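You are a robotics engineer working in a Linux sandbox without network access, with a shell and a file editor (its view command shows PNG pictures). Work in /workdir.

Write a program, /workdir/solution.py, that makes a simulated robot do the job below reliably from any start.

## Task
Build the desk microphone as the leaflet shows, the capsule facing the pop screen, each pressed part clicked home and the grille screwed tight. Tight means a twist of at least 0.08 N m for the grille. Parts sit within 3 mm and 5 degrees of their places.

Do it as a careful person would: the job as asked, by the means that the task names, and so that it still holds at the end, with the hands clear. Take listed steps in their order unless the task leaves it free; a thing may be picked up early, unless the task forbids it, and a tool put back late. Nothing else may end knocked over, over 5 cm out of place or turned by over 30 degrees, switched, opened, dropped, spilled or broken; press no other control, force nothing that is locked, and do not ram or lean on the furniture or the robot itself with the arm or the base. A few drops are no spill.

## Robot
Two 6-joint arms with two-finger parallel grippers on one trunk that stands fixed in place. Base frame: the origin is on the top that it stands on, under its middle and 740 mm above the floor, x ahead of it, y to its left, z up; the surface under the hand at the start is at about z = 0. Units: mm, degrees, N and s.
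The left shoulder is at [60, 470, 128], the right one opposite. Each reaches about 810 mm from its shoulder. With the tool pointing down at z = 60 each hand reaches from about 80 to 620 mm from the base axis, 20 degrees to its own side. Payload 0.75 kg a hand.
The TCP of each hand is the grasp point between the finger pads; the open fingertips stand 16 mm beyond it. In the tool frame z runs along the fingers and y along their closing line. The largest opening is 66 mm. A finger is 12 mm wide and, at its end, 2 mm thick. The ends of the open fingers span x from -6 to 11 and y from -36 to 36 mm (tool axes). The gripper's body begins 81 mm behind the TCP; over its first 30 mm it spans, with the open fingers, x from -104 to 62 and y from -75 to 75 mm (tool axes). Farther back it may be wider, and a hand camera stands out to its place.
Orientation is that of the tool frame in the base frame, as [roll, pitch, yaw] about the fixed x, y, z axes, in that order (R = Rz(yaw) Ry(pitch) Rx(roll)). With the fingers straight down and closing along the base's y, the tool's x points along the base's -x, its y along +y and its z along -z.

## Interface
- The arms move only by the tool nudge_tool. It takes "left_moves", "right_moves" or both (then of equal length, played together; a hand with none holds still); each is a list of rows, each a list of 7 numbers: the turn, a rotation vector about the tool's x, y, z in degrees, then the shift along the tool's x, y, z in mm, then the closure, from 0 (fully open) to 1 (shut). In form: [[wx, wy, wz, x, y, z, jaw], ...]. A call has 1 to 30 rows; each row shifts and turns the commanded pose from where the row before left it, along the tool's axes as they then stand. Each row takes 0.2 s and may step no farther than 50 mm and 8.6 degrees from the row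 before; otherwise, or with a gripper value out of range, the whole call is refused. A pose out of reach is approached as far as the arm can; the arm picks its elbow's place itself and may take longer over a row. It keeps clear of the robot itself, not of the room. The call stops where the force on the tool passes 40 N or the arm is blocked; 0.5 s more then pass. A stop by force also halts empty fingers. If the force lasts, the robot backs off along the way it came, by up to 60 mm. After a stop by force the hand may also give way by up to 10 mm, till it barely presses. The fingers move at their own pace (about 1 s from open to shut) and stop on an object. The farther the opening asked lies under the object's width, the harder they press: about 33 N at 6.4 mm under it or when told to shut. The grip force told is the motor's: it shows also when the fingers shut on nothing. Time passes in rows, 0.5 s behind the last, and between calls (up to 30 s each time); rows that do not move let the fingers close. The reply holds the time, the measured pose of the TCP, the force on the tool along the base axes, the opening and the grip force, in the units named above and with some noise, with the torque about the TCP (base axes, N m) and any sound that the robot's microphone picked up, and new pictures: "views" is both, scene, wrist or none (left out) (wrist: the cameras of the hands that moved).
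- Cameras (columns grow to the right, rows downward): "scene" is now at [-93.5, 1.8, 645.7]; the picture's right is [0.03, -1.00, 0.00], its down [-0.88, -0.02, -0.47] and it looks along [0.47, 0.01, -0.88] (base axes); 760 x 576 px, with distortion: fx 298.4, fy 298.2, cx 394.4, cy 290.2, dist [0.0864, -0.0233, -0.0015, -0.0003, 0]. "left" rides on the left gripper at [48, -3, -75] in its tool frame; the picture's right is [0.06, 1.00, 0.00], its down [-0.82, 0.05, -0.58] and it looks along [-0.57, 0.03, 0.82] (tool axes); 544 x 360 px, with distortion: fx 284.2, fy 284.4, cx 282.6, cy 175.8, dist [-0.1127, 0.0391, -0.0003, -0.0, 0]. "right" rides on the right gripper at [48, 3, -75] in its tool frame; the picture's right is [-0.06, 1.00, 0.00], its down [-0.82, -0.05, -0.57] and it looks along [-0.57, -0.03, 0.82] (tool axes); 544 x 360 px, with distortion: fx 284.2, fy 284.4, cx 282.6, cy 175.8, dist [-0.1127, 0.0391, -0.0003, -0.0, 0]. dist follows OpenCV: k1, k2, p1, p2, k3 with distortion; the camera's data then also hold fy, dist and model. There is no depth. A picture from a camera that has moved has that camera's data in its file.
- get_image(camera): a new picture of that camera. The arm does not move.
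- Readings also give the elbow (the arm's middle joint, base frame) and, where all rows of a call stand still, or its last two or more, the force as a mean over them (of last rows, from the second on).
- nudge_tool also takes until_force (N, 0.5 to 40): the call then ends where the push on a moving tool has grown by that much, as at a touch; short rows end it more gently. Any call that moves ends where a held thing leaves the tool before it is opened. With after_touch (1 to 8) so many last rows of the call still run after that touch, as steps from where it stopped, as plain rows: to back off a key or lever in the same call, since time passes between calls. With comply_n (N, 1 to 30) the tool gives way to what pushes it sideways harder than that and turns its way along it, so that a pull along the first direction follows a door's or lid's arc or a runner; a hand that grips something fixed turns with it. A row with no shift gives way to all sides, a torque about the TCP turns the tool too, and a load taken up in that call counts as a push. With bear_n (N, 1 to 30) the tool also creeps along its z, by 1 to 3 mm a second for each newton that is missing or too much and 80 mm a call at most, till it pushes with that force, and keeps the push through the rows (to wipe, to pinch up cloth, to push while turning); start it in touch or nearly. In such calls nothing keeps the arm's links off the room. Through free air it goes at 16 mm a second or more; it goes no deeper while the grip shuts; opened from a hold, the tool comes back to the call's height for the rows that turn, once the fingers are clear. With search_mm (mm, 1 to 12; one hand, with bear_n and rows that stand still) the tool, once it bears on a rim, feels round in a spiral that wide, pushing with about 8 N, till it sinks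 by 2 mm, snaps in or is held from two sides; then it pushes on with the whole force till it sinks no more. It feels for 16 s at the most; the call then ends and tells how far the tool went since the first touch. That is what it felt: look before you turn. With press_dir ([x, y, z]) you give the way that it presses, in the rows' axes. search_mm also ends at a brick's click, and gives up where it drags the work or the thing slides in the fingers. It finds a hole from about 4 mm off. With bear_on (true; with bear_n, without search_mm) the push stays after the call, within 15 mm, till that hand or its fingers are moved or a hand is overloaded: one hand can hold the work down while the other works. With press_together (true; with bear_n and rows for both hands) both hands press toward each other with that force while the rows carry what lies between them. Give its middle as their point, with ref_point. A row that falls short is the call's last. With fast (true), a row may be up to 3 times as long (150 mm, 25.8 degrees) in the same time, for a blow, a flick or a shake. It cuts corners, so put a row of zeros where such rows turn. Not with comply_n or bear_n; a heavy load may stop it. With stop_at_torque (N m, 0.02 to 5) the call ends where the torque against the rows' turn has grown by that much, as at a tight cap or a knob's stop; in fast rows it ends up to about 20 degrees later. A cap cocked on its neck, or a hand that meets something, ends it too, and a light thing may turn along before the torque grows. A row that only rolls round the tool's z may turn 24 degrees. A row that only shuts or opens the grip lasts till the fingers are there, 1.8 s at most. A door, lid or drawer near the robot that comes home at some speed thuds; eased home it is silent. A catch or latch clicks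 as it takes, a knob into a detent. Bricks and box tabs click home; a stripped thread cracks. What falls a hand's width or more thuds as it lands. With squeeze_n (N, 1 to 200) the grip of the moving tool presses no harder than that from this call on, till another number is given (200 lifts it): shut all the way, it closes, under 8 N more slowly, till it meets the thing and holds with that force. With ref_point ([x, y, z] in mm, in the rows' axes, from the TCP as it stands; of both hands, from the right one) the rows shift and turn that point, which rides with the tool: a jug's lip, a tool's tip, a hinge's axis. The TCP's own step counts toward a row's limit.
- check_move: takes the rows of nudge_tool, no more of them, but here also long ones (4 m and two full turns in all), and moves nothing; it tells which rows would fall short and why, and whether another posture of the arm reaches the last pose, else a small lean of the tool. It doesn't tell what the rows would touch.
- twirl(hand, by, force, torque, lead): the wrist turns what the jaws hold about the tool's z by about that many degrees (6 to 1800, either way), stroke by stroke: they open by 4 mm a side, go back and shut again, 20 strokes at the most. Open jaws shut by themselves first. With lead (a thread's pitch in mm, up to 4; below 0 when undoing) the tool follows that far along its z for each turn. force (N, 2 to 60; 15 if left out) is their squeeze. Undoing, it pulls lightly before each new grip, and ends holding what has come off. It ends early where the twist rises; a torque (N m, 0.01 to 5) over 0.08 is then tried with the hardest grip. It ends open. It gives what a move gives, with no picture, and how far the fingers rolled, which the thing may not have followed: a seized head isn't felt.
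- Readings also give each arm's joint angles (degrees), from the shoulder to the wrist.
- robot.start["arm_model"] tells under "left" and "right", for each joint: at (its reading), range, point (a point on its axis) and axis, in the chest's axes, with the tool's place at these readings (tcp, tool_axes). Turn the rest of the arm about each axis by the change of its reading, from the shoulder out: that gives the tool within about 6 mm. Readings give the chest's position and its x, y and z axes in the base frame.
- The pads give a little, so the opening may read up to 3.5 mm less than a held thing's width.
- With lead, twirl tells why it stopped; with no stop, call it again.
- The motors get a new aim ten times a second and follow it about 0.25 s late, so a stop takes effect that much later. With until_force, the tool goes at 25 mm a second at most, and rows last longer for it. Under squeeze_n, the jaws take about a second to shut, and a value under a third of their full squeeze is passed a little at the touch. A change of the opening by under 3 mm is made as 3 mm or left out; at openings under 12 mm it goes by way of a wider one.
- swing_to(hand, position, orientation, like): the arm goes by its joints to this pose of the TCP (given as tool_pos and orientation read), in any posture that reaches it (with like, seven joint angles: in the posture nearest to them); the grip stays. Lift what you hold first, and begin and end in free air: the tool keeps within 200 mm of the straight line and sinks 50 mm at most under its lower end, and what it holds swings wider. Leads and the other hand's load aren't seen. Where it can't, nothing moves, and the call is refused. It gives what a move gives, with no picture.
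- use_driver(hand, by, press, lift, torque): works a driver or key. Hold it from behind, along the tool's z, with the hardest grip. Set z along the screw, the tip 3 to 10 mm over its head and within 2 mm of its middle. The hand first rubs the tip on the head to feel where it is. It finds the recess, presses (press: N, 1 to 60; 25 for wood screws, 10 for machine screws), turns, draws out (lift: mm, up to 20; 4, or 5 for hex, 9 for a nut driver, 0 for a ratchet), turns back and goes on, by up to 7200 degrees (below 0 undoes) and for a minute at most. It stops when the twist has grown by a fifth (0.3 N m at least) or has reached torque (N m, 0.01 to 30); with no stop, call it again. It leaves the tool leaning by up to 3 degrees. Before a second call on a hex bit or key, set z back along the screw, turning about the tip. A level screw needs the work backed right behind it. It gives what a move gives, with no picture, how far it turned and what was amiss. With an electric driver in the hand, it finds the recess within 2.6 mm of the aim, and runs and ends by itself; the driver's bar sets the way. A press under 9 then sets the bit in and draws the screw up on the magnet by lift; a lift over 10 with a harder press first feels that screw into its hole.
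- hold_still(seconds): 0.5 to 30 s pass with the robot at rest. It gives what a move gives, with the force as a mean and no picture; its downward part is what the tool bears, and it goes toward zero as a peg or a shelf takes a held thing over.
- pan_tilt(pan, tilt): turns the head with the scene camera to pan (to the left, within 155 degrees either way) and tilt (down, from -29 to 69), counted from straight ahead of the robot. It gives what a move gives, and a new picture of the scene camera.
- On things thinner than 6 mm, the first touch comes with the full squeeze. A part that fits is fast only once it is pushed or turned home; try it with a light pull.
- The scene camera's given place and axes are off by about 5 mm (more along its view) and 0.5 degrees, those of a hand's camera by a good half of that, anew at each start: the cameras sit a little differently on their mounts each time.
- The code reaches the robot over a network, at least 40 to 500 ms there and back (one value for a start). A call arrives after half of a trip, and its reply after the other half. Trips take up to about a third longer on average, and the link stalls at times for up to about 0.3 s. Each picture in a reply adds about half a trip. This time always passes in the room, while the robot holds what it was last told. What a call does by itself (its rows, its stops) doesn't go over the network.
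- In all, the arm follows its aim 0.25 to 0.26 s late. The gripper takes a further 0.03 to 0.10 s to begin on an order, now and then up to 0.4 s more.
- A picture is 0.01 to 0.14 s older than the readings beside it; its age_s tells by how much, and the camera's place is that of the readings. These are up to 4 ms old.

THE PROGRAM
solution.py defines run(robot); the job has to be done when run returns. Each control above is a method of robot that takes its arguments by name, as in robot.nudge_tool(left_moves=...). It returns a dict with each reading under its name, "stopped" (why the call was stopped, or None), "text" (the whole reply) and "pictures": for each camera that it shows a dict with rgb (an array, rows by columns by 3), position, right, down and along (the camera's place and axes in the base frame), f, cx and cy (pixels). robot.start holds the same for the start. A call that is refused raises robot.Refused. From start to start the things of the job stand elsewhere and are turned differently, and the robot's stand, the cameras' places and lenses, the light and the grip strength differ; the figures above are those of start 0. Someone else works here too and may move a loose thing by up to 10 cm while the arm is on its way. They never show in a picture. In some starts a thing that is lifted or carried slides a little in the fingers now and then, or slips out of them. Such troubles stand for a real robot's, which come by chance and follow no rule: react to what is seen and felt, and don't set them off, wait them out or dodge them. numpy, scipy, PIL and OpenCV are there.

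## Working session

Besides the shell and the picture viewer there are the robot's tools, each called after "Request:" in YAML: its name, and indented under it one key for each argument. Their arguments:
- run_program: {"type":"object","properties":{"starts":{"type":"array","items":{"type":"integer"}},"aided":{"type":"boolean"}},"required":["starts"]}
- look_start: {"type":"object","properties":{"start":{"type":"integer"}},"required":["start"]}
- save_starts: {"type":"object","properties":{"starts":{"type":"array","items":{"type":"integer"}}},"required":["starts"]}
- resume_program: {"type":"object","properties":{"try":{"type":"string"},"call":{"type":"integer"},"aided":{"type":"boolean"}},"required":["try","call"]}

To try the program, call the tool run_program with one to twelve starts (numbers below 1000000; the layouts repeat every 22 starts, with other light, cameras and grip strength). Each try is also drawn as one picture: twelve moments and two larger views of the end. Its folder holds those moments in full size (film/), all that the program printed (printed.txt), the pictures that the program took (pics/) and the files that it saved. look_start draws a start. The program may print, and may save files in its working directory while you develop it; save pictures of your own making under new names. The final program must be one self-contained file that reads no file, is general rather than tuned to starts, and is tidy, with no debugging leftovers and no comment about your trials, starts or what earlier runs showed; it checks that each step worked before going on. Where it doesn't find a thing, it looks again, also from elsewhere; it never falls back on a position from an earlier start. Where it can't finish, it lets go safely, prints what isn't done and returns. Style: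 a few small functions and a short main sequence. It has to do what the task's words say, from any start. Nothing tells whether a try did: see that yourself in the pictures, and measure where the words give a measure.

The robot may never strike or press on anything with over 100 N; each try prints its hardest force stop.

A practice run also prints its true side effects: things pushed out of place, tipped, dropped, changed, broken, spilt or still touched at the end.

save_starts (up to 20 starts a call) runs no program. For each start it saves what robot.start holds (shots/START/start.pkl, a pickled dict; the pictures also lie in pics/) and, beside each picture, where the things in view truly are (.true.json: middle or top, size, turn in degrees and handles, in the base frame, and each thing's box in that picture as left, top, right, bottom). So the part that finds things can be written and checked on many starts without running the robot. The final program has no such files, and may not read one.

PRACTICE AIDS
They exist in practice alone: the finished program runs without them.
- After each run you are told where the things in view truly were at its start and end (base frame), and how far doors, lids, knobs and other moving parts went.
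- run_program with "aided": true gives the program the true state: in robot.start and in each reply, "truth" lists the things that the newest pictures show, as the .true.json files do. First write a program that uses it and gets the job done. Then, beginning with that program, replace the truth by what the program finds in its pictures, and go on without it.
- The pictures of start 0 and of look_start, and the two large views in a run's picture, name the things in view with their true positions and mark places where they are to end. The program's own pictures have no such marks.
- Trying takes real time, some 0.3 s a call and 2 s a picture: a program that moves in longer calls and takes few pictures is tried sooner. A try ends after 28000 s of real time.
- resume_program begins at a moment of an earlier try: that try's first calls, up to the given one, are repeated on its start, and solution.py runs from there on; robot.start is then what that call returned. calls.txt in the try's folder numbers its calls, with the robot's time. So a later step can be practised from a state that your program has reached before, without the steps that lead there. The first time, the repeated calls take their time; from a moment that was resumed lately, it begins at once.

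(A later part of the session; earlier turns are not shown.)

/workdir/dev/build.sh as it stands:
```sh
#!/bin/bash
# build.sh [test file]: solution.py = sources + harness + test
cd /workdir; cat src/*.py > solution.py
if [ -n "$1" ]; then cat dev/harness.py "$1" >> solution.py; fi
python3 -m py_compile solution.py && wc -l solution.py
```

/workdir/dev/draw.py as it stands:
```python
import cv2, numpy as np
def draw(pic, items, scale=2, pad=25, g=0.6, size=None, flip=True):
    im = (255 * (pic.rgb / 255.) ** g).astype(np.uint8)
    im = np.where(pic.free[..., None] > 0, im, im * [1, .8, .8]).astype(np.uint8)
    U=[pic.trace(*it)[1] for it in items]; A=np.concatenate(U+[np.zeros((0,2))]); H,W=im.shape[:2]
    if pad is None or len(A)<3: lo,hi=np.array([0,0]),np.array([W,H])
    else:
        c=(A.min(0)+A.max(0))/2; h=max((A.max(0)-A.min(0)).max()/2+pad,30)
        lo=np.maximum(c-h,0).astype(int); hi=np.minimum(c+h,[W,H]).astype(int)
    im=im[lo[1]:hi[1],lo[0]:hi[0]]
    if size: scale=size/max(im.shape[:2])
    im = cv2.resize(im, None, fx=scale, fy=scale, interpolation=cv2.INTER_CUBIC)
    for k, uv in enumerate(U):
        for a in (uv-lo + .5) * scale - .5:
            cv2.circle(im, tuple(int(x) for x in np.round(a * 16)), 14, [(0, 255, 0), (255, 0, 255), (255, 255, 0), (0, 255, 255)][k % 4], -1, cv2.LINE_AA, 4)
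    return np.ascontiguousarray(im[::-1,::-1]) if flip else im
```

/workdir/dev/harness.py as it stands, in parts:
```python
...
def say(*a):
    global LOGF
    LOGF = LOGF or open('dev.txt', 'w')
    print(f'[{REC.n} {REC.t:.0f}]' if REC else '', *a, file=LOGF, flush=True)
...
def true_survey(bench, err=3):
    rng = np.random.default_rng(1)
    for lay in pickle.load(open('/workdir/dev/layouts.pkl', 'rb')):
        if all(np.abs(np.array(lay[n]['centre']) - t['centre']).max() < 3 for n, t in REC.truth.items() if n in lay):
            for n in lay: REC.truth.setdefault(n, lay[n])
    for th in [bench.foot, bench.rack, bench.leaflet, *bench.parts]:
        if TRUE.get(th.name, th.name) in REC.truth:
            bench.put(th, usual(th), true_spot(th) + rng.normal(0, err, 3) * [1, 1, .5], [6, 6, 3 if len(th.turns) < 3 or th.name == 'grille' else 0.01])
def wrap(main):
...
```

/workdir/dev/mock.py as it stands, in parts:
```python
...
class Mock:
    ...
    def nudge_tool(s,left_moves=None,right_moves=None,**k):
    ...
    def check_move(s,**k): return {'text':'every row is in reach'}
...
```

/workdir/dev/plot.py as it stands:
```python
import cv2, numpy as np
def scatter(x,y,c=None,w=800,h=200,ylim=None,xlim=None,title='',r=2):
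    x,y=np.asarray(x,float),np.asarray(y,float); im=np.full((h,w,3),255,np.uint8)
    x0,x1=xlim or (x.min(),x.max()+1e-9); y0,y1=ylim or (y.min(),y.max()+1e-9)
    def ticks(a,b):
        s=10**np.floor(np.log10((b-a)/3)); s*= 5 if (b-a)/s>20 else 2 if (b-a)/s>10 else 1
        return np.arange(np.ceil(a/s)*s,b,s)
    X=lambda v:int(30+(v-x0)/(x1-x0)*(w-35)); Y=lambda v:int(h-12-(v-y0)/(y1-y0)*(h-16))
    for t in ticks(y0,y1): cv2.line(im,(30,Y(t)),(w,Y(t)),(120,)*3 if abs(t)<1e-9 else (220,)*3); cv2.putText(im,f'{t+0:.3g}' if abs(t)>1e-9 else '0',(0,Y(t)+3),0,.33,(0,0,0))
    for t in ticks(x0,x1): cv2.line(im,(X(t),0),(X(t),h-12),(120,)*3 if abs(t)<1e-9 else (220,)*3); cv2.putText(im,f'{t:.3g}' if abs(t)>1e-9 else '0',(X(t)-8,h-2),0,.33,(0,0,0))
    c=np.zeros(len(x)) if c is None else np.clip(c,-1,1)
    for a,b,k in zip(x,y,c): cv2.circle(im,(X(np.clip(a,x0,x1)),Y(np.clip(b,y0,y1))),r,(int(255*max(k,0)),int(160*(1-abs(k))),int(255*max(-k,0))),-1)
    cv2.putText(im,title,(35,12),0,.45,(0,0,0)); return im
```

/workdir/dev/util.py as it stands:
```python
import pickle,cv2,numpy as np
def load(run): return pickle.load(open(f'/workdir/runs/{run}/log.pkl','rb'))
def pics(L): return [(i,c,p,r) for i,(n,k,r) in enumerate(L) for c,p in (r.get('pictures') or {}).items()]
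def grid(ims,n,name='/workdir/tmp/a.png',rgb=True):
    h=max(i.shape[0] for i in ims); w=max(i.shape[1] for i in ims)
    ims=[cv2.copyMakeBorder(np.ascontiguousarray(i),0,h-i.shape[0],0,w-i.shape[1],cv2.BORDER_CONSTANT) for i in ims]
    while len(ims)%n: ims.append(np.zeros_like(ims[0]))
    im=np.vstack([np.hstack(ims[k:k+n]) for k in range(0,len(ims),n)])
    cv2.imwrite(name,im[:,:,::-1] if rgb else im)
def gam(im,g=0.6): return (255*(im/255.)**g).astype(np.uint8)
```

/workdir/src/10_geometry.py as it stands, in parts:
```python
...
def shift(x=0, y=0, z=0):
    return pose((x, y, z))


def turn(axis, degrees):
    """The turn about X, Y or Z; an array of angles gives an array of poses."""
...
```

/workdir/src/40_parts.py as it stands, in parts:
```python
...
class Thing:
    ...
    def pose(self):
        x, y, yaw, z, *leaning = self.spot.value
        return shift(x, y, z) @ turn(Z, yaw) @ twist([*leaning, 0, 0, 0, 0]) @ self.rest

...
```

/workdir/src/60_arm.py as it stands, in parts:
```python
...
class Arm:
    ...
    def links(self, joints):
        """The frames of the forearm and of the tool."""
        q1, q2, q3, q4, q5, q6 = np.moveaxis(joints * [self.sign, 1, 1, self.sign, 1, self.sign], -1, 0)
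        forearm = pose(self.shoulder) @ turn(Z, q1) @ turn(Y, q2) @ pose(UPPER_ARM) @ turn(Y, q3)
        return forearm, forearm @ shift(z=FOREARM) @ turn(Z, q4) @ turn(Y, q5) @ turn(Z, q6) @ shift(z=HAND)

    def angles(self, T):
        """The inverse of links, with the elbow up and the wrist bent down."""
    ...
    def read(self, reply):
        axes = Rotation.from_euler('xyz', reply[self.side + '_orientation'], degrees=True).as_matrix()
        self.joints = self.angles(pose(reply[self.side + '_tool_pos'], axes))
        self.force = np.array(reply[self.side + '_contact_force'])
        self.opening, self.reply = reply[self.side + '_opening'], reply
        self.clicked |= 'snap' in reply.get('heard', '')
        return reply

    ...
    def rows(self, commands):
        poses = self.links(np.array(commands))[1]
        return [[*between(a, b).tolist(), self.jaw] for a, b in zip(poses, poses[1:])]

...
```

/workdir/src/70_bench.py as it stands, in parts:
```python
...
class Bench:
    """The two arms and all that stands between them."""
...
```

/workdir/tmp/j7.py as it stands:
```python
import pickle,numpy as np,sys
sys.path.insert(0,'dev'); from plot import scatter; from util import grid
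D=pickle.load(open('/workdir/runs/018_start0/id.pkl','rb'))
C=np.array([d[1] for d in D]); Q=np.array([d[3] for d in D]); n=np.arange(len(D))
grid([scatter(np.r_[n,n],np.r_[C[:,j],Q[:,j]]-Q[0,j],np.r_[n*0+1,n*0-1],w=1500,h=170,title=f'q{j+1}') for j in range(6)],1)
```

View /workdir/tmp/a.png

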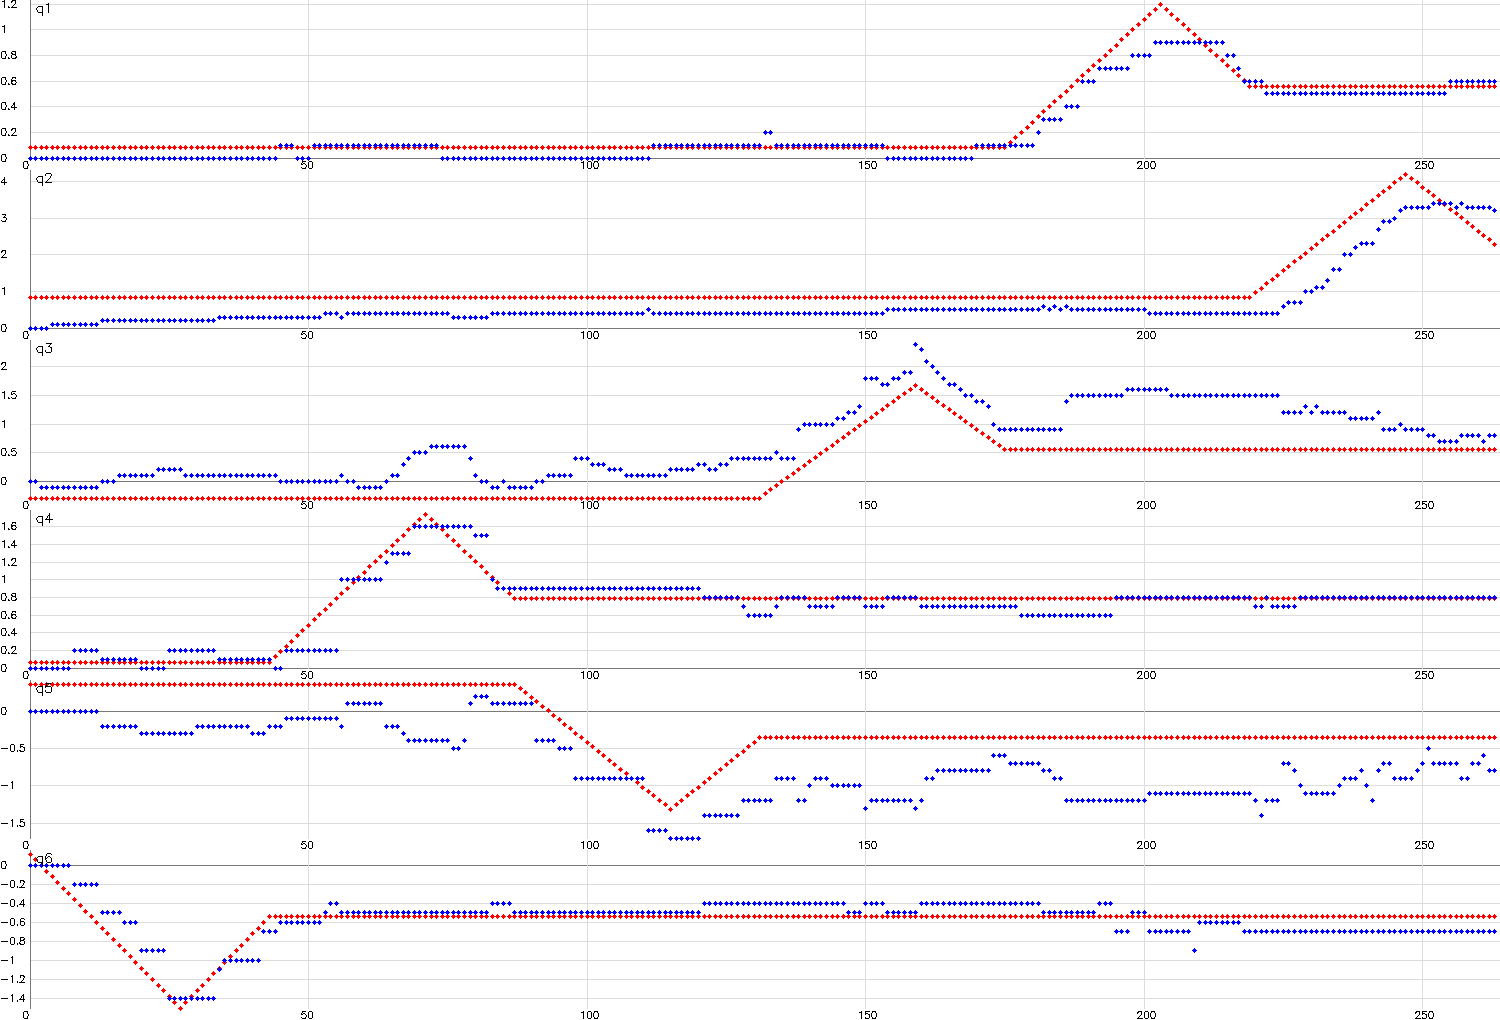

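```bash
cd /workdir; cat > tmp/j8.py <<'E'
exec(open('/workdir/dev/load.py').read())
np.set_printoptions(formatter={'float':lambda x:f'{x:6.2f}'},linewidth=220)
D=pickle.load(open('/workdir/runs/018_start0/id.pkl','rb'))
a=Bench(Mock(0)).arms[0]
T0=a.links(D[0][1])[1]; M0=a.links(D[0][2])[1]
def d(T,T0): return np.r_[T[:3,3]-T0[:3,3], Rotation.from_matrix(T[:3,:3]@T0[:3,:3].T).as_rotvec(degrees=True)]
for k in list(range(40,135,1)):
    print(k,'cmd',d(a.links(D[k][1])[1],T0),'got',d(a.links(D[k][2])[1],M0),'dq',(D[k][3]-D[k-1][3]).round(1).tolist())
E
python3 tmp/j8.py | sed 's/-0.0,/0,/g; s/ 0.0,/ 0,/g'
```

```text
40 cmd [  0.00   0.00   0.00   0.00   0.03  -0.84] got [ -0.20  -1.50  -2.90   0.08   0.11  -1.10] dq [0.0, 0, 0, 0, -0.1, 0.0]
41 cmd [  0.00   0.00   0.00   0.00   0.03  -0.78] got [ -0.20  -1.50  -3.00   0.08   0.11  -1.10] dq [0.0, 0, 0, 0, 0, 0.0]
42 cmd [  0.00   0.00   0.00   0.00   0.03  -0.72] got [  0.00  -1.50  -3.00   0.08   0.12  -0.70] dq [0.0, 0, 0, 0, 0, 0.3]
43 cmd [  0.00   0.00   0.00   0.00   0.03  -0.66] got [  0.00  -1.50  -2.90   0.08   0.12  -0.70] dq [0.0, 0, 0, 0, 0.1, 0.0]
44 cmd [ -0.19  -0.06  -0.00  -0.02   0.08  -0.68] got [ -0.10  -1.60  -2.80   0.08   0.12  -0.70] dq [0.0, 0, 0, -0.1, 0, 0.0]
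45 cmd [ -0.38  -0.12  -0.00  -0.03   0.14  -0.69] got [ -0.30  -1.70  -2.80   0.08   0.12  -0.70] dq [0.1, 0, -0.1, 0, 0, 0.1]
46 cmd [ -0.57  -0.17  -0.01  -0.05   0.19  -0.71] got [ -0.80  -1.40  -2.50   0.16   0.23  -0.69] dq [0.0, 0, 0, 0.2, 0.1, 0.0]
47 cmd [ -0.76  -0.23  -0.01  -0.07   0.25  -0.72] got [ -0.80  -1.50  -2.40   0.16   0.23  -0.69] dq [0.0, 0, 0, 0, 0, 0.0]
48 cmd [ -0.95  -0.29  -0.01  -0.08   0.30  -0.74] got [ -0.80  -1.50  -2.40   0.16   0.23  -0.69] dq [-0.1, 0, 0, 0, 0, 0.0]
49 cmd [ -1.15  -0.35  -0.01  -0.10   0.36  -0.75] got [ -0.80  -1.50  -2.40   0.16   0.23  -0.69] dq [0.0, 0, 0, 0, 0, 0.0]
50 cmd [ -1.34  -0.40  -0.01  -0.12   0.41  -0.77] got [ -0.80  -1.50  -2.50   0.16   0.23  -0.69] dq [0.0, 0, 0, 0, 0, 0.0]
51 cmd [ -1.53  -0.46  -0.01  -0.14   0.47  -0.79] got [ -0.80  -1.50  -2.60   0.16   0.23  -0.69] dq [0.1, 0, 0, 0, 0, 0.0]
52 cmd [ -1.72  -0.52  -0.01  -0.15   0.52  -0.80] got [ -0.90  -1.50  -2.70   0.15   0.33  -0.69] dq [0.0, 0, 0, 0, 0, 0.0]
53 cmd [ -1.91  -0.58  -0.01  -0.17   0.58  -0.82] got [ -1.10  -1.60  -2.70   0.15   0.33  -0.59] dq [0.0, 0.1, 0, 0, 0, 0.1]
54 cmd [ -2.10  -0.64  -0.01  -0.19   0.64  -0.83] got [ -1.20  -1.70  -2.80   0.15   0.33  -0.59] dq [0.0, 0, 0, 0, 0, 0.1]
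55 cmd [ -2.29  -0.69  -0.02  -0.20   0.69  -0.85] got [ -1.30  -1.70  -2.90   0.15   0.33  -0.59] dq [0.0, 0, 0, 0, 0, 0.0]
56 cmd [ -2.48  -0.75  -0.02  -0.22   0.75  -0.87] got [ -3.30  -2.60  -3.00  -0.07   1.00  -0.77] dq [0.0, -0.1, 0.1, 0.8, -0.1, -0.1]
57 cmd [ -2.67  -0.81  -0.01  -0.24   0.80  -0.88] got [ -3.60  -1.70  -2.80   0.03   1.02  -0.77] dq [0.0, 0.1, -0.1, 0, 0.3, 0.0]
58 cmd [ -2.86  -0.86  -0.01  -0.25   0.86  -0.90] got [ -3.50  -1.80  -2.60   0.03   1.02  -0.77] dq [0.0, 0, 0, 0, 0, 0.0]
59 cmd [ -3.06  -0.92  -0.01  -0.27   0.91  -0.91] got [ -3.50  -1.80  -2.60   0.03   1.02  -0.77] dq [0.0, 0, -0.1, 0, 0, 0.0]
60 cmd [ -3.25  -0.98  -0.01  -0.29   0.97  -0.93] got [ -3.50  -1.90  -2.60   0.03   1.02  -0.77] dq [0.0, 0, 0, 0, 0, 0.0]
61 cmd [ -3.44  -1.04  -0.01  -0.30   1.02  -0.95] got [ -3.50  -1.90  -2.60   0.03   1.02  -0.77] dq [0.0, 0, 0, 0, 0, 0.0]
62 cmd [ -3.63  -1.09  -0.01  -0.32   1.08  -0.96] got [ -3.50  -1.90  -2.50   0.03   1.02  -0.77] dq [0.0, 0, 0, 0, 0, 0.0]
63 cmd [ -3.82  -1.15  -0.01  -0.34   1.13  -0.98] got [ -3.50  -1.90  -2.50   0.03   1.02  -0.77] dq [0.0, 0, 0, 0, 0, 0.0]
64 cmd [ -4.01  -1.21  -0.01  -0.36   1.19  -0.99] got [ -4.30  -3.10  -3.20  -0.20   1.18  -0.87] dq [0.0, 0, 0.1, 0.2, -0.3, 0.0]
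65 cmd [ -4.20  -1.26  -0.01  -0.37   1.24  -1.01] got [ -4.30  -3.10  -3.40  -0.20   1.18  -0.87] dq [0.0, 0, 0.1, 0.1, 0, 0.0]
66 cmd [ -4.39  -1.32  -0.00  -0.39   1.30  -1.02] got [ -4.30  -3.10  -3.60  -0.11   1.30  -0.86] dq [0.0, 0, 0, 0, 0, 0.0]
67 cmd [ -4.58  -1.38  -0.00  -0.41   1.35  -1.04] got [ -4.10  -2.90  -4.80  -0.02   1.31  -0.86] dq [0.0, 0, 0.2, 0, -0.1, 0.0]
68 cmd [ -4.78  -1.43   0.00  -0.42   1.41  -1.06] got [ -4.20  -2.90  -5.20  -0.02   1.31  -0.86] dq [0.0, 0, 0.1, 0, -0.1, 0.0]
69 cmd [ -4.97  -1.49   0.00  -0.44   1.47  -1.07] got [ -5.10  -3.30  -5.30  -0.06   1.61  -0.96] dq [0.0, 0, 0.1, 0.3, 0, 0.0]
70 cmd [ -5.16  -1.55   0.01  -0.46   1.52  -1.09] got [ -5.10  -3.20  -5.50  -0.06   1.61  -0.96] dq [0.0, 0, 0, 0, 0, 0.0]
71 cmd [ -5.35  -1.60   0.01  -0.47   1.58  -1.10] got [ -5.20  -3.20  -5.60  -0.06   1.61  -0.96] dq [0.0, 0, 0, 0, 0, 0.0]
72 cmd [ -5.16  -1.55   0.01  -0.46   1.52  -1.09] got [ -5.20  -3.10  -5.70  -0.06   1.61  -0.96] dq [0.0, 0, 0.1, 0, 0, 0.0]
73 cmd [ -4.97  -1.49   0.00  -0.44   1.47  -1.07] got [ -5.20  -3.10  -5.80  -0.06   1.61  -0.96] dq [0.0, 0, 0, 0, 0, 0.0]
74 cmd [ -4.78  -1.43   0.00  -0.42   1.41  -1.06] got [ -5.20  -3.00  -5.80  -0.06   1.61  -0.96] dq [-0.1, 0, 0, 0, 0, 0.0]
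75 cmd [ -4.58  -1.38  -0.00  -0.41   1.35  -1.04] got [ -5.10  -3.00  -5.70  -0.06   1.61  -0.96] dq [0.0, 0, 0, 0, 0, 0.0]
76 cmd [ -4.39  -1.32  -0.00  -0.39   1.30  -1.02] got [ -4.60  -2.80  -5.70  -0.07   1.61  -0.86] dq [0.0, -0.1, 0, 0, -0.1, 0.0]
77 cmd [ -4.20  -1.26  -0.01  -0.37   1.24  -1.01] got [ -4.40  -2.70  -5.60  -0.07   1.61  -0.86] dq [0.0, 0, 0, 0, 0, 0.0]
78 cmd [ -4.01  -1.21  -0.01  -0.36   1.19  -0.99] got [ -4.40  -2.70  -5.50  -0.07   1.61  -0.86] dq [0.0, 0, 0, 0, 0.1, 0.0]
79 cmd [ -3.82  -1.15  -0.01  -0.34   1.13  -0.98] got [ -4.70  -1.40  -4.40   0.23   1.66  -0.85] dq [0.0, 0, -0.2, 0, 0.5, 0.0]
80 cmd [ -3.63  -1.09  -0.01  -0.32   1.08  -0.96] got [ -4.60  -1.70  -2.80   0.03   1.63  -0.85] dq [0.0, 0, -0.3, -0.1, 0.1, 0.0]
81 cmd [ -3.44  -1.04  -0.01  -0.30   1.02  -0.95] got [ -4.50  -1.80  -2.60  -0.07   1.61  -0.86] dq [0.0, 0, -0.1, 0, 0, 0.0]
82 cmd [ -3.25  -0.98  -0.01  -0.29   0.97  -0.93] got [ -4.50  -1.80  -2.40  -0.05   1.51  -0.86] dq [0.0, 0, 0, 0, 0, 0.0]
83 cmd [ -3.06  -0.92  -0.01  -0.27   0.91  -0.91] got [ -2.70  -1.60  -2.40   0.03   1.02  -0.67] dq [0.0, 0.1, -0.1, -0.5, -0.1, 0.1]
84 cmd [ -2.86  -0.86  -0.01  -0.25   0.86  -0.90] got [ -2.70  -1.60  -2.50   0.03   1.02  -0.77] dq [0.0, 0, 0, -0.1, 0, 0.0]
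85 cmd [ -2.67  -0.81  -0.01  -0.24   0.80  -0.88] got [ -2.70  -1.60  -2.60   0.03   1.02  -0.77] dq [0.0, 0, 0.1, 0, 0, 0.0]
86 cmd [ -2.48  -0.75  -0.02  -0.22   0.75  -0.87] got [ -2.70  -1.70  -2.60   0.03   1.02  -0.77] dq [0.0, 0, -0.1, 0, 0, 0.0]
87 cmd [ -2.29  -0.69  -0.02  -0.20   0.69  -0.85] got [ -2.70  -1.70  -2.60   0.03   1.02  -0.77] dq [0.0, 0, 0, 0, 0, -0.1]
88 cmd [ -2.23  -0.89  -0.02  -0.26   0.67  -0.85] got [ -2.70  -1.70  -2.60   0.05   0.92  -0.77] dq [0.0, 0, 0, 0, 0, 0.0]
89 cmd [ -2.17  -1.09  -0.03  -0.32   0.66  -0.85] got [ -2.70  -1.80  -2.70   0.05   0.92  -0.77] dq [0.0, 0, 0, 0, 0, 0.0]
90 cmd [ -2.11  -1.29  -0.04  -0.38   0.64  -0.85] got [ -2.70  -1.80  -2.40   0.05   0.92  -0.77] dq [0.0, 0, 0, 0, 0, 0.0]
91 cmd [ -2.05  -1.49  -0.05  -0.43   0.62  -0.85] got [ -2.30  -3.60  -3.00  -0.35   0.85  -0.78] dq [0.0, 0, 0.1, 0, -0.5, 0.0]
92 cmd [ -1.99  -1.69  -0.05  -0.49   0.60  -0.85] got [ -2.30  -3.50  -3.30  -0.35   0.85  -0.78] dq [0.0, 0, 0, 0, 0, 0.0]
93 cmd [ -1.93  -1.89  -0.06  -0.55   0.58  -0.85] got [ -2.30  -3.50  -3.50  -0.35   0.85  -0.78] dq [0.0, 0, 0.1, 0, 0, 0.0]
94 cmd [ -1.87  -2.09  -0.07  -0.60   0.57  -0.85] got [ -2.20  -3.40  -3.60  -0.25   0.87  -0.78] dq [0.0, 0, 0, 0, 0, 0.0]
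95 cmd [ -1.81  -2.29  -0.07  -0.66   0.55  -0.85] got [ -2.20  -3.40  -3.70  -0.25   0.87  -0.78] dq [0.0, 0, 0, 0, -0.1, 0.0]
96 cmd [ -1.75  -2.49  -0.08  -0.72   0.53  -0.85] got [ -2.20  -3.40  -3.60  -0.25   0.87  -0.78] dq [0.0, 0, 0, 0, 0, 0.0]
97 cmd [ -1.69  -2.70  -0.08  -0.78   0.51  -0.85] got [ -2.20  -3.50  -3.50  -0.35   0.85  -0.78] dq [0.0, 0, 0, 0, 0, 0.0]
98 cmd [ -1.63  -2.90  -0.09  -0.83   0.50  -0.85] got [ -2.10  -4.30  -5.10  -0.44   0.84  -0.78] dq [0.0, 0, 0.3, 0, -0.4, 0.0]
99 cmd [ -1.57  -3.10  -0.10  -0.89   0.48  -0.85] got [ -2.10  -4.30  -5.00  -0.43   0.74  -0.78] dq [0.0, 0, 0, 0, 0, 0.0]
100 cmd [ -1.51  -3.30  -0.10  -0.95   0.46  -0.86] got [ -2.10  -4.30  -5.00  -0.43   0.74  -0.78] dq [0.0, 0, 0, 0, 0, 0.0]
101 cmd [ -1.45  -3.50  -0.11  -1.01   0.44  -0.86] got [ -2.10  -4.30  -4.90  -0.43   0.74  -0.78] dq [0.0, 0, -0.1, 0, 0, 0.0]
102 cmd [ -1.39  -3.70  -0.11  -1.06   0.43  -0.86] got [ -2.10  -4.30  -4.80  -0.43   0.74  -0.78] dq [0.0, 0, 0, 0, 0, 0.0]
103 cmd [ -1.33  -3.90  -0.12  -1.12   0.41  -0.86] got [ -2.10  -4.40  -4.70  -0.53   0.72  -0.78] dq [0.0, 0, 0, 0, 0, 0.0]
104 cmd [ -1.27  -4.10  -0.12  -1.18   0.39  -0.86] got [ -2.10  -4.40  -4.50  -0.53   0.72  -0.78] dq [0.0, 0, -0.1, 0, 0, 0.0]
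105 cmd [ -1.21  -4.30  -0.13  -1.24   0.37  -0.86] got [ -2.10  -4.50  -4.30  -0.53   0.72  -0.78] dq [0.0, 0, 0, 0, 0, 0.0]
106 cmd [ -1.15  -4.50  -0.13  -1.29   0.35  -0.86] got [ -2.10  -4.60  -4.20  -0.63   0.71  -0.78] dq [0.0, 0, 0, 0, 0, 0.0]
107 cmd [ -1.09  -4.70  -0.13  -1.35   0.34  -0.86] got [ -2.00  -4.70  -4.10  -0.63   0.71  -0.78] dq [0.0, 0, -0.1, 0, 0, 0.0]
108 cmd [ -1.03  -4.90  -0.14  -1.41   0.32  -0.86] got [ -2.00  -4.80  -4.00  -0.63   0.71  -0.78] dq [0.0, 0, 0, 0, 0, 0.0]
109 cmd [ -0.97  -5.10  -0.14  -1.46   0.30  -0.86] got [ -2.00  -4.80  -4.00  -0.63   0.71  -0.78] dq [0.0, 0, 0, 0, 0, 0.0]
110 cmd [ -0.91  -5.30  -0.14  -1.52   0.28  -0.86] got [ -2.00  -5.00  -3.90  -0.72   0.69  -0.78] dq [0.0, 0, 0, 0, 0, 0.0]
111 cmd [ -0.85  -5.50  -0.15  -1.58   0.27  -0.86] got [ -1.20  -7.60  -3.80  -1.40   0.48  -0.79] dq [0.0, 0.1, 0, 0, -0.7, 0.0]
112 cmd [ -0.79  -5.70  -0.15  -1.64   0.25  -0.86] got [ -1.20  -7.60  -4.00  -1.30   0.49  -0.79] dq [0.1, -0.1, 0, 0, 0, 0.0]
113 cmd [ -0.73  -5.90  -0.15  -1.69   0.23  -0.86] got [ -1.30  -7.60  -4.10  -1.30   0.49  -0.79] dq [0.0, 0, 0, 0, 0, 0.0]
114 cmd [ -0.67  -6.10  -0.15  -1.75   0.21  -0.86] got [ -1.30  -7.50  -4.20  -1.30   0.49  -0.79] dq [0.0, 0, 0, 0, 0, 0.0]
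115 cmd [ -0.61  -6.30  -0.16  -1.81   0.20  -0.86] got [ -1.30  -7.50  -4.30  -1.30   0.49  -0.79] dq [0.0, 0, 0.1, 0, -0.1, 0.0]
116 cmd [ -0.67  -6.10  -0.15  -1.75   0.21  -0.86] got [ -1.20  -7.40  -4.40  -1.30   0.49  -0.79] dq [0.0, 0, 0, 0, 0, 0.0]
117 cmd [ -0.73  -5.90  -0.15  -1.69   0.23  -0.86] got [ -1.20  -7.40  -4.50  -1.30   0.49  -0.79] dq [0.0, 0, 0, 0, 0, 0.0]
118 cmd [ -0.79  -5.70  -0.15  -1.64   0.25  -0.86] got [ -1.20  -7.40  -4.50  -1.30   0.49  -0.79] dq [0.0, 0, 0, 0, 0, 0.0]
119 cmd [ -0.85  -5.50  -0.15  -1.58   0.27  -0.86] got [ -1.30  -7.40  -4.60  -1.30   0.49  -0.79] dq [0.0, 0, 0, 0, 0, 0.0]
120 cmd [ -0.91  -5.30  -0.14  -1.52   0.28  -0.86] got [ -1.30  -7.40  -4.60  -1.30   0.49  -0.79] dq [0.0, 0, 0.1, 0, 0, 0.0]
121 cmd [ -0.97  -5.10  -0.14  -1.46   0.30  -0.86] got [ -1.50  -6.10  -4.80  -1.00   0.54  -0.79] dq [0.0, 0, 0, -0.1, 0.3, 0.1]
122 cmd [ -1.03  -4.90  -0.14  -1.41   0.32  -0.86] got [ -1.50  -6.10  -4.60  -0.99   0.44  -0.79] dq [0.0, 0, -0.1, 0, 0, 0.0]
123 cmd [ -1.09  -4.70  -0.13  -1.35   0.34  -0.86] got [ -1.50  -6.20  -4.50  -0.99   0.44  -0.79] dq [0.0, 0, 0, 0, 0, 0.0]
124 cmd [ -1.15  -4.50  -0.13  -1.29   0.35  -0.86] got [ -1.50  -6.10  -5.20  -0.89   0.46  -0.79] dq [0.0, 0, 0.1, 0, 0, 0.0]
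125 cmd [ -1.21  -4.30  -0.13  -1.24   0.37  -0.86] got [ -1.60  -6.10  -5.30  -0.89   0.46  -0.79] dq [0.0, 0, 0, 0, 0, 0.0]
126 cmd [ -1.27  -4.10  -0.12  -1.18   0.39  -0.86] got [ -1.60  -6.10  -5.30  -0.89   0.46  -0.79] dq [0.0, 0, 0.1, 0, 0, 0.0]
127 cmd [ -1.33  -3.90  -0.12  -1.12   0.41  -0.86] got [ -1.70  -6.10  -5.40  -0.89   0.46  -0.79] dq [0.0, 0, 0, 0, 0, 0.0]
128 cmd [ -1.39  -3.70  -0.11  -1.06   0.43  -0.86] got [ -2.00  -5.20  -5.30  -0.59   0.51  -0.79] dq [0.0, 0, 0, -0.1, 0.2, 0.0]
129 cmd [ -1.45  -3.50  -0.11  -1.01   0.44  -0.86] got [ -2.10  -5.20  -5.20  -0.59   0.51  -0.79] dq [0.0, 0, 0, -0.1, 0, 0.0]
130 cmd [ -1.51  -3.30  -0.10  -0.95   0.46  -0.86] got [ -2.10  -5.20  -5.10  -0.59   0.51  -0.79] dq [0.0, 0, 0, 0, 0, 0.0]
131 cmd [ -1.57  -3.10  -0.10  -0.89   0.48  -0.85] got [ -2.20  -5.20  -5.20  -0.59   0.51  -0.79] dq [0.0, 0, 0, 0, 0, 0.0]
132 cmd [ -1.61  -2.95  -0.44  -0.82   0.50  -0.85] got [ -2.20  -5.20  -5.30  -0.59   0.51  -0.79] dq [0.1, 0, 0, 0, 0, 0.0]
133 cmd [ -1.65  -2.81  -0.79  -0.76   0.52  -0.85] got [ -2.30  -5.10  -5.30  -0.59   0.51  -0.79] dq [0.0, 0, 0, 0, 0, 0.0]
134 cmd [ -1.70  -2.67  -1.14  -0.69   0.54  -0.85] got [ -2.70  -4.30  -5.50  -0.31   0.66  -0.78] dq [-0.1, 0, 0.1, 0.1, 0.3, 0.0]
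```

```bash
cd /workdir; cat > dev/t4.py <<'E'
def main(robot):
    b = Bench(robot); true_survey(b); rng = np.random.default_rng(0); out = []
    arm = b.arms[0]
    b.go(arm, shift(200, 20, 260) @ turn(Z, 100) @ turn(Y, 180))
    c = arm.joints + arm.slack
    say(robot.check_move(left_moves=[[0,0,0,0,0,0,0]])); say(robot.check_move(left_moves=[[0,0,0,0,0,-900,0]]))
    def go(cs, tag):
        arm.read(robot.nudge_tool(left_moves=arm.rows(cs))); out.append((tag, cs[-1].copy(), arm.joints.copy(), np.delete(arm.reply['left_joint angles'], 2), arm.reply['left_tool_pos']))
    away = np.array([1, -3, 2, 2, 2, 2])
    for j, d in ((5, -.08), (3, .08), (4, -.08)):
        for k in range(28):
            s = d * np.eye(6)[j]
            go([c, c + away, c + away, c + away, c + s, c + s, c + s], j); c = c + s
    for v in (X, Y, -Z):
        for k in range(50):
            n = arm.angles(pose(0.3 * v * (1 if k < 32 else -1)) @ arm.links(c)[1])
            go([c, n], 'lin'); c = n
    pickle.dump(out, open('id.pkl', 'wb'))
run = wrap(main)
E
dev/build.sh dev/t4.py; sed -i 's/018_/019_/' tmp/j7.py
```

```text
1251 solution.py
```

Request:
run_program:
  starts: [0]
  aided: true

```text
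start 0: the program ran to its end; ended at 298 s after 238 calls; force stops 0; side effects: none; picture: runs/019_start0/film.png
truly, at the start (base frame, mm): microphone foot middle [213.0, 25.0, 37.0], turned 124.0 degrees; stem tube middle [50.0, 201.0, 15.0], turned 50.0 degrees; rubber damper middle [171.0, 181.0, 6.0], turned -154.0 degrees; brass band middle [111.0, 306.0, 5.0], turned 46.0 degrees; body sleeve middle [353.0, 255.0, 32.0], turned 2.0 degrees; gain knob middle [26.0, -187.0, 9.0], turned 173.0 degrees; bottom cup middle [251.0, 260.0, 13.0], turned 110.0 degrees; circuit board middle [310.0, -151.0, 37.0], turned -97.0 degrees; capsule deck middle [174.0, -265.0, 12.0], turned 108.0 degrees; capsule middle [77.0, -132.0, 6.0], turned -169.0 degrees; grille middle [380.0, -359.0, 25.0], turned 118.0 degrees; pop screen middle [297.0, -255.0, 109.0], turned -97.0 degrees; parts rack middle [304.0, -206.0, 10.0], turned -97.0 degrees; microphone leaflet middle [483.0, -55.0, 133.0], turned -83.0 degrees
truly, at the end (base frame, mm): microphone foot middle [213.0, 25.0, 37.0], turned 124.0 degrees; stem tube middle [50.0, 201.0, 15.0], turned 50.0 degrees; rubber damper middle [171.0, 181.0, 6.0], turned -154.0 degrees; brass band middle [111.0, 306.0, 5.0], turned 46.0 degrees; body sleeve middle [353.0, 255.0, 32.0], turned 2.0 degrees; gain knob middle [26.0, -187.0, 9.0], turned 173.0 degrees; bottom cup middle [251.0, 260.0, 13.0], turned 110.0 degrees; circuit board middle [310.0, -151.0, 37.0], turned -97.0 degrees; capsule deck middle [174.0, -265.0, 12.0], turned 108.0 degrees; capsule middle [77.0, -132.0, 6.0], turned -169.0 degrees; grille middle [380.0, -359.0, 25.0], turned 118.0 degrees; pop screen middle [297.0, -255.0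, 109.0], turned -97.0 degrees; microphone leaflet middle [483.0, -55.0, 133.0], turned -83.0 degrees; parts rack middle [304.0, -206.0, 10.0], turned -97.0 degrees
calls 238 time 297.7 cpu 1
```

```bash
cd /workdir; python3 tmp/j7.py; cut -c1-600 runs/019_start0/dev.txt
```

```text
[3 5] {'stopped': None, 'text': 'every row is in reach', 'every row is in reach': '', 'truth': [{'name': 'microphone foot', 'centre': [213.0, 25.0, 37.0], 'size': [180.0, 110.0, 74.0], 'yaw': 124.0, 'tilt': 0, 'foot_top_z': [0.0, 74.0]}, {'name': 'stem tube', 'centre': [50.0, 201.0, 15.0], 'size': [22.0, 22.0, 29.0], 'yaw': 50.0, 'tilt': 0, 'foot_top_z': [0.0, 29.0]}, {'name': 'rubber damper', 'centre': [171.0, 181.0, 6.0], 'size': [38.0, 38.0, 12.0], 'yaw': -154.0, 'tilt': 0, 'foot_top_z': [0.0, 12.0]}, {'name': 'brass band', 'centre': [111.0, 306.0, 5.0], 'size': [53.0, 53.0, 10.0], 'yaw': 4
[4 5] {'stopped': None, 'text': 'left hand would fall short: row 1 (row 1: joint 5 at its end (1 is at the shoulder); short by 852.0 mm and 0.0 degrees; no clear posture reaches the last pose from here)', 'left hand would fall short': 'row 1 (row 1: joint 5 at its end (1 is at the shoulder); short by 852.0 mm and 0.0 degrees; no clear posture reaches the last pose from here)', 'truth': [{'name': 'microphone foot', 'centre': [213.0, 25.0, 37.0], 'size': [180.0, 110.0, 74.0], 'yaw': 124.0, 'tilt': 0, 'foot_top_z': [0.0, 74.0]}, {'name': 'stem tube', 'centre': [50.0, 201.0, 15.0], 'size': [22.0, 
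```

View /workdir/tmp/a.png

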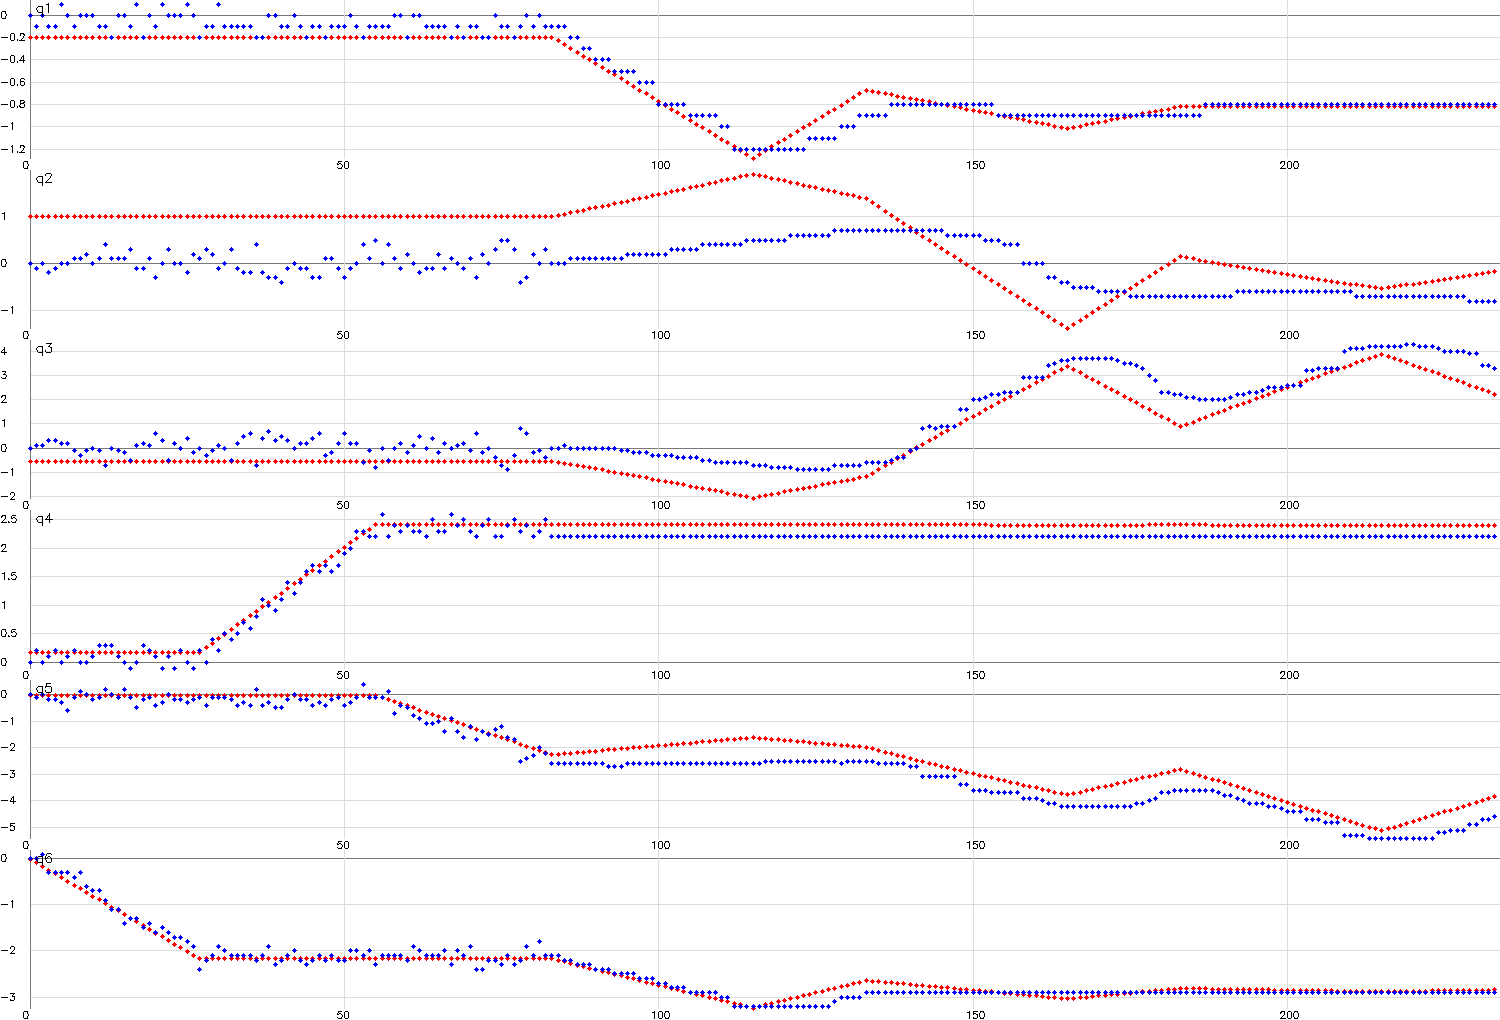

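```bash
cd /workdir; cat > tmp/j9.py <<'E'
exec(open('/workdir/dev/load.py').read())
from plot import scatter
np.set_printoptions(formatter={'float':lambda x:f'{x:6.2f}'},linewidth=220)
D=pickle.load(open('/workdir/runs/019_start0/id.pkl','rb'))
a=Bench(Mock(0)).arms[0]
def d(T,T0): return np.r_[T[:3,3]-T0[:3,3], Rotation.from_matrix(T[:3,:3]@T0[:3,:3].T).as_rotvec(degrees=True)]
T0=a.links(D[0][1])[1]
C=np.array([d(a.links(x[1])[1],T0) for x in D]); M=np.array([d(a.links(x[2])[1],T0) for x in D])
E=(M-C)[:84]; print('std',E.std(0)); print(np.corrcoef(E.T))
n=np.arange(len(D))
grid([scatter(np.r_[n,n],np.r_[C[:,j],M[:,j]-E[:,j].mean()],np.r_[n*0+1,n*0-1],w=1500,h=170,title='x y z rx ry rz'.split()[j]) for j in range(6)],1)
E
python3 tmp/j9.py
```

```text
std [  0.62   0.79   0.49   0.15   0.14   0.10]
[[  1.00  -0.50   0.10  -0.33  -0.31  -0.03]
 [ -0.50   1.00  -0.05   0.48   0.29  -0.04]
 [  0.10  -0.05   1.00  -0.38  -0.21  -0.10]
 [ -0.33   0.48  -0.38   1.00   0.36  -0.01]
 [ -0.31   0.29  -0.21   0.36   1.00  -0.06]
 [ -0.03  -0.04  -0.10  -0.01  -0.06   1.00]]
```

View /workdir/tmp/a.png

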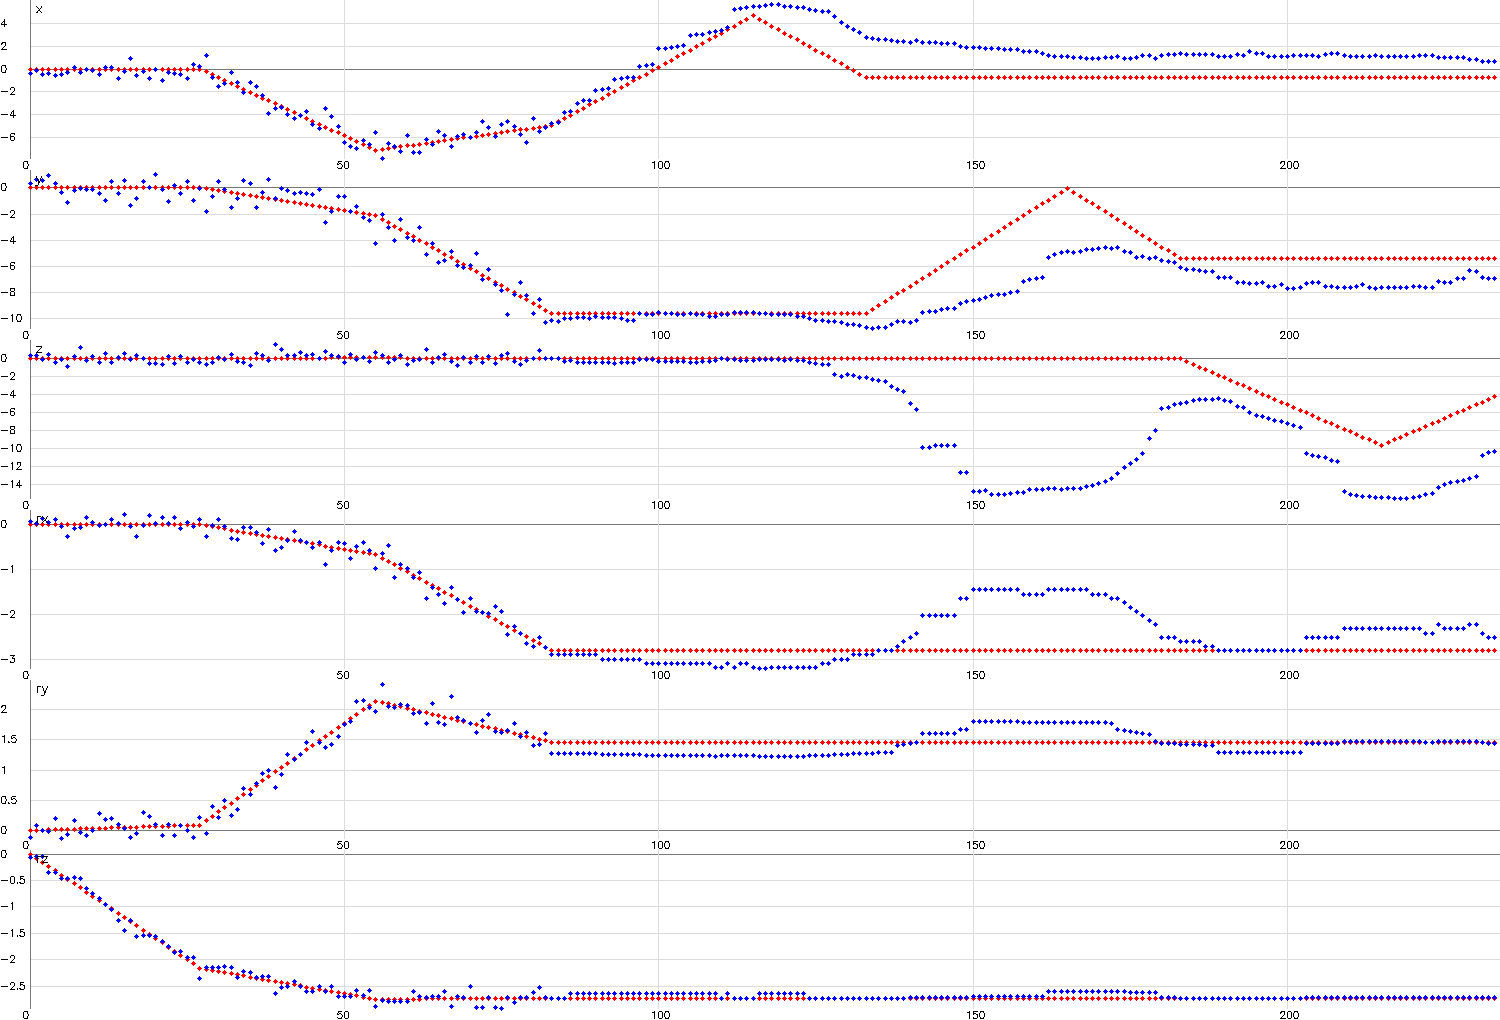

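```bash
cd /workdir; cat > dev/t4.py <<'E'
def main(robot):
    b = Bench(robot); true_survey(b); rng = np.random.default_rng(0); out = []
    arm = b.arms[0]
    b.go(arm, shift(200, 20, 200) @ turn(Z, 100) @ turn(Y, 180))
    c = arm.joints + arm.slack
    def go(cs, tag):
        arm.read(robot.nudge_tool(left_moves=arm.rows(cs))); out.append((tag, cs[-1].copy(), arm.joints.copy(), np.delete(arm.reply['left_joint angles'], 2), arm.reply['left_tool_pos']))
    def at(c, v): return arm.angles(pose(v) @ arm.links(c)[1])
    away = np.array([1, -3, 2, 2, 2, 2])
    for k in range(25): go([c, c + away, c + away, c + away, c, c, c], 'A')
    up = np.array([-6, 8, 15])
    for k in range(25): go([c, at(c, up), at(c, up), at(c, up), c, c, c], 'B')
    for k in range(25): go([c, at(c, up), at(c, up), at(c, up), at(c, up * .6), at(c, up * .3), at(c, up * .1), c, c], 'B2')
    for v in (X, Y, Z):
        for k in range(30):
            n = at(c, 0.15 * v)
            go([c, at(n, up), at(n, up), at(n, up), at(n, up * .6), at(n, up * .3), at(n, up * .1), n, n], 'C'); c = n
    pickle.dump(out, open('id.pkl', 'wb'))
run = wrap(main)
E
dev/build.sh dev/t4.py; sed -i 's/019_/020_/; s/\[:84\]/[:25]/' tmp/j9.py
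```

```text
1251 solution.py
```

Request:
run_program:
  starts: [0]
  aided: true

```text
start 0: the program ran to its end; ended at 362 s after 167 calls; force stops 0; side effects: none; picture: runs/020_start0/film.png
truly, at the start (base frame, mm): microphone foot middle [213.0, 25.0, 37.0], turned 124.0 degrees; stem tube middle [50.0, 201.0, 15.0], turned 50.0 degrees; rubber damper middle [171.0, 181.0, 6.0], turned -154.0 degrees; brass band middle [111.0, 306.0, 5.0], turned 46.0 degrees; body sleeve middle [353.0, 255.0, 32.0], turned 2.0 degrees; gain knob middle [26.0, -187.0, 9.0], turned 173.0 degrees; bottom cup middle [251.0, 260.0, 13.0], turned 110.0 degrees; circuit board middle [310.0, -151.0, 37.0], turned -97.0 degrees; capsule deck middle [174.0, -265.0, 12.0], turned 108.0 degrees; capsule middle [77.0, -132.0, 6.0], turned -169.0 degrees; grille middle [380.0, -359.0, 25.0], turned 118.0 degrees; pop screen middle [297.0, -255.0, 109.0], turned -97.0 degrees; parts rack middle [304.0, -206.0, 10.0], turned -97.0 degrees; microphone leaflet middle [483.0, -55.0, 133.0], turned -83.0 degrees
truly, at the end (base frame, mm): microphone foot middle [213.0, 25.0, 37.0], turned 124.0 degrees; stem tube middle [50.0, 201.0, 15.0], turned 50.0 degrees; rubber damper middle [171.0, 181.0, 6.0], turned -154.0 degrees; brass band middle [111.0, 306.0, 5.0], turned 46.0 degrees; body sleeve middle [353.0, 255.0, 32.0], turned 2.0 degrees; gain knob middle [26.0, -187.0, 9.0], turned 173.0 degrees; bottom cup middle [251.0, 260.0, 13.0], turned 110.0 degrees; circuit board middle [310.0, -151.0, 37.0], turned -97.0 degrees; capsule deck middle [174.0, -265.0, 12.0], turned 108.0 degrees; capsule middle [77.0, -132.0, 6.0], turned -169.0 degrees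; grille middle [380.0, -359.0, 25.0], turned 118.0 degrees; pop screen middle [297.0, -255.0, 109.0], turned -97.0 degrees; microphone leaflet middle [483.0, -55.0, 133.0], turned -83.0 degrees; parts rack middle [304.0, -206.0, 10.0], turned -97.0 degrees
calls 167 time 362.4 cpu 1
```

```bash
cd /workdir; python3 tmp/j9.py
```

```text
std [  0.62   0.58   0.52   0.10   0.09   0.17]
[[  1.00  -0.31   0.25  -0.19   0.05  -0.07]
 [ -0.31   1.00   0.01   0.31   0.43  -0.25]
 [  0.25   0.01   1.00   0.25  -0.04   0.01]
 [ -0.19   0.31   0.25   1.00   0.10  -0.03]
 [  0.05   0.43  -0.04   0.10   1.00  -0.07]
 [ -0.07  -0.25   0.01  -0.03  -0.07   1.00]]
```

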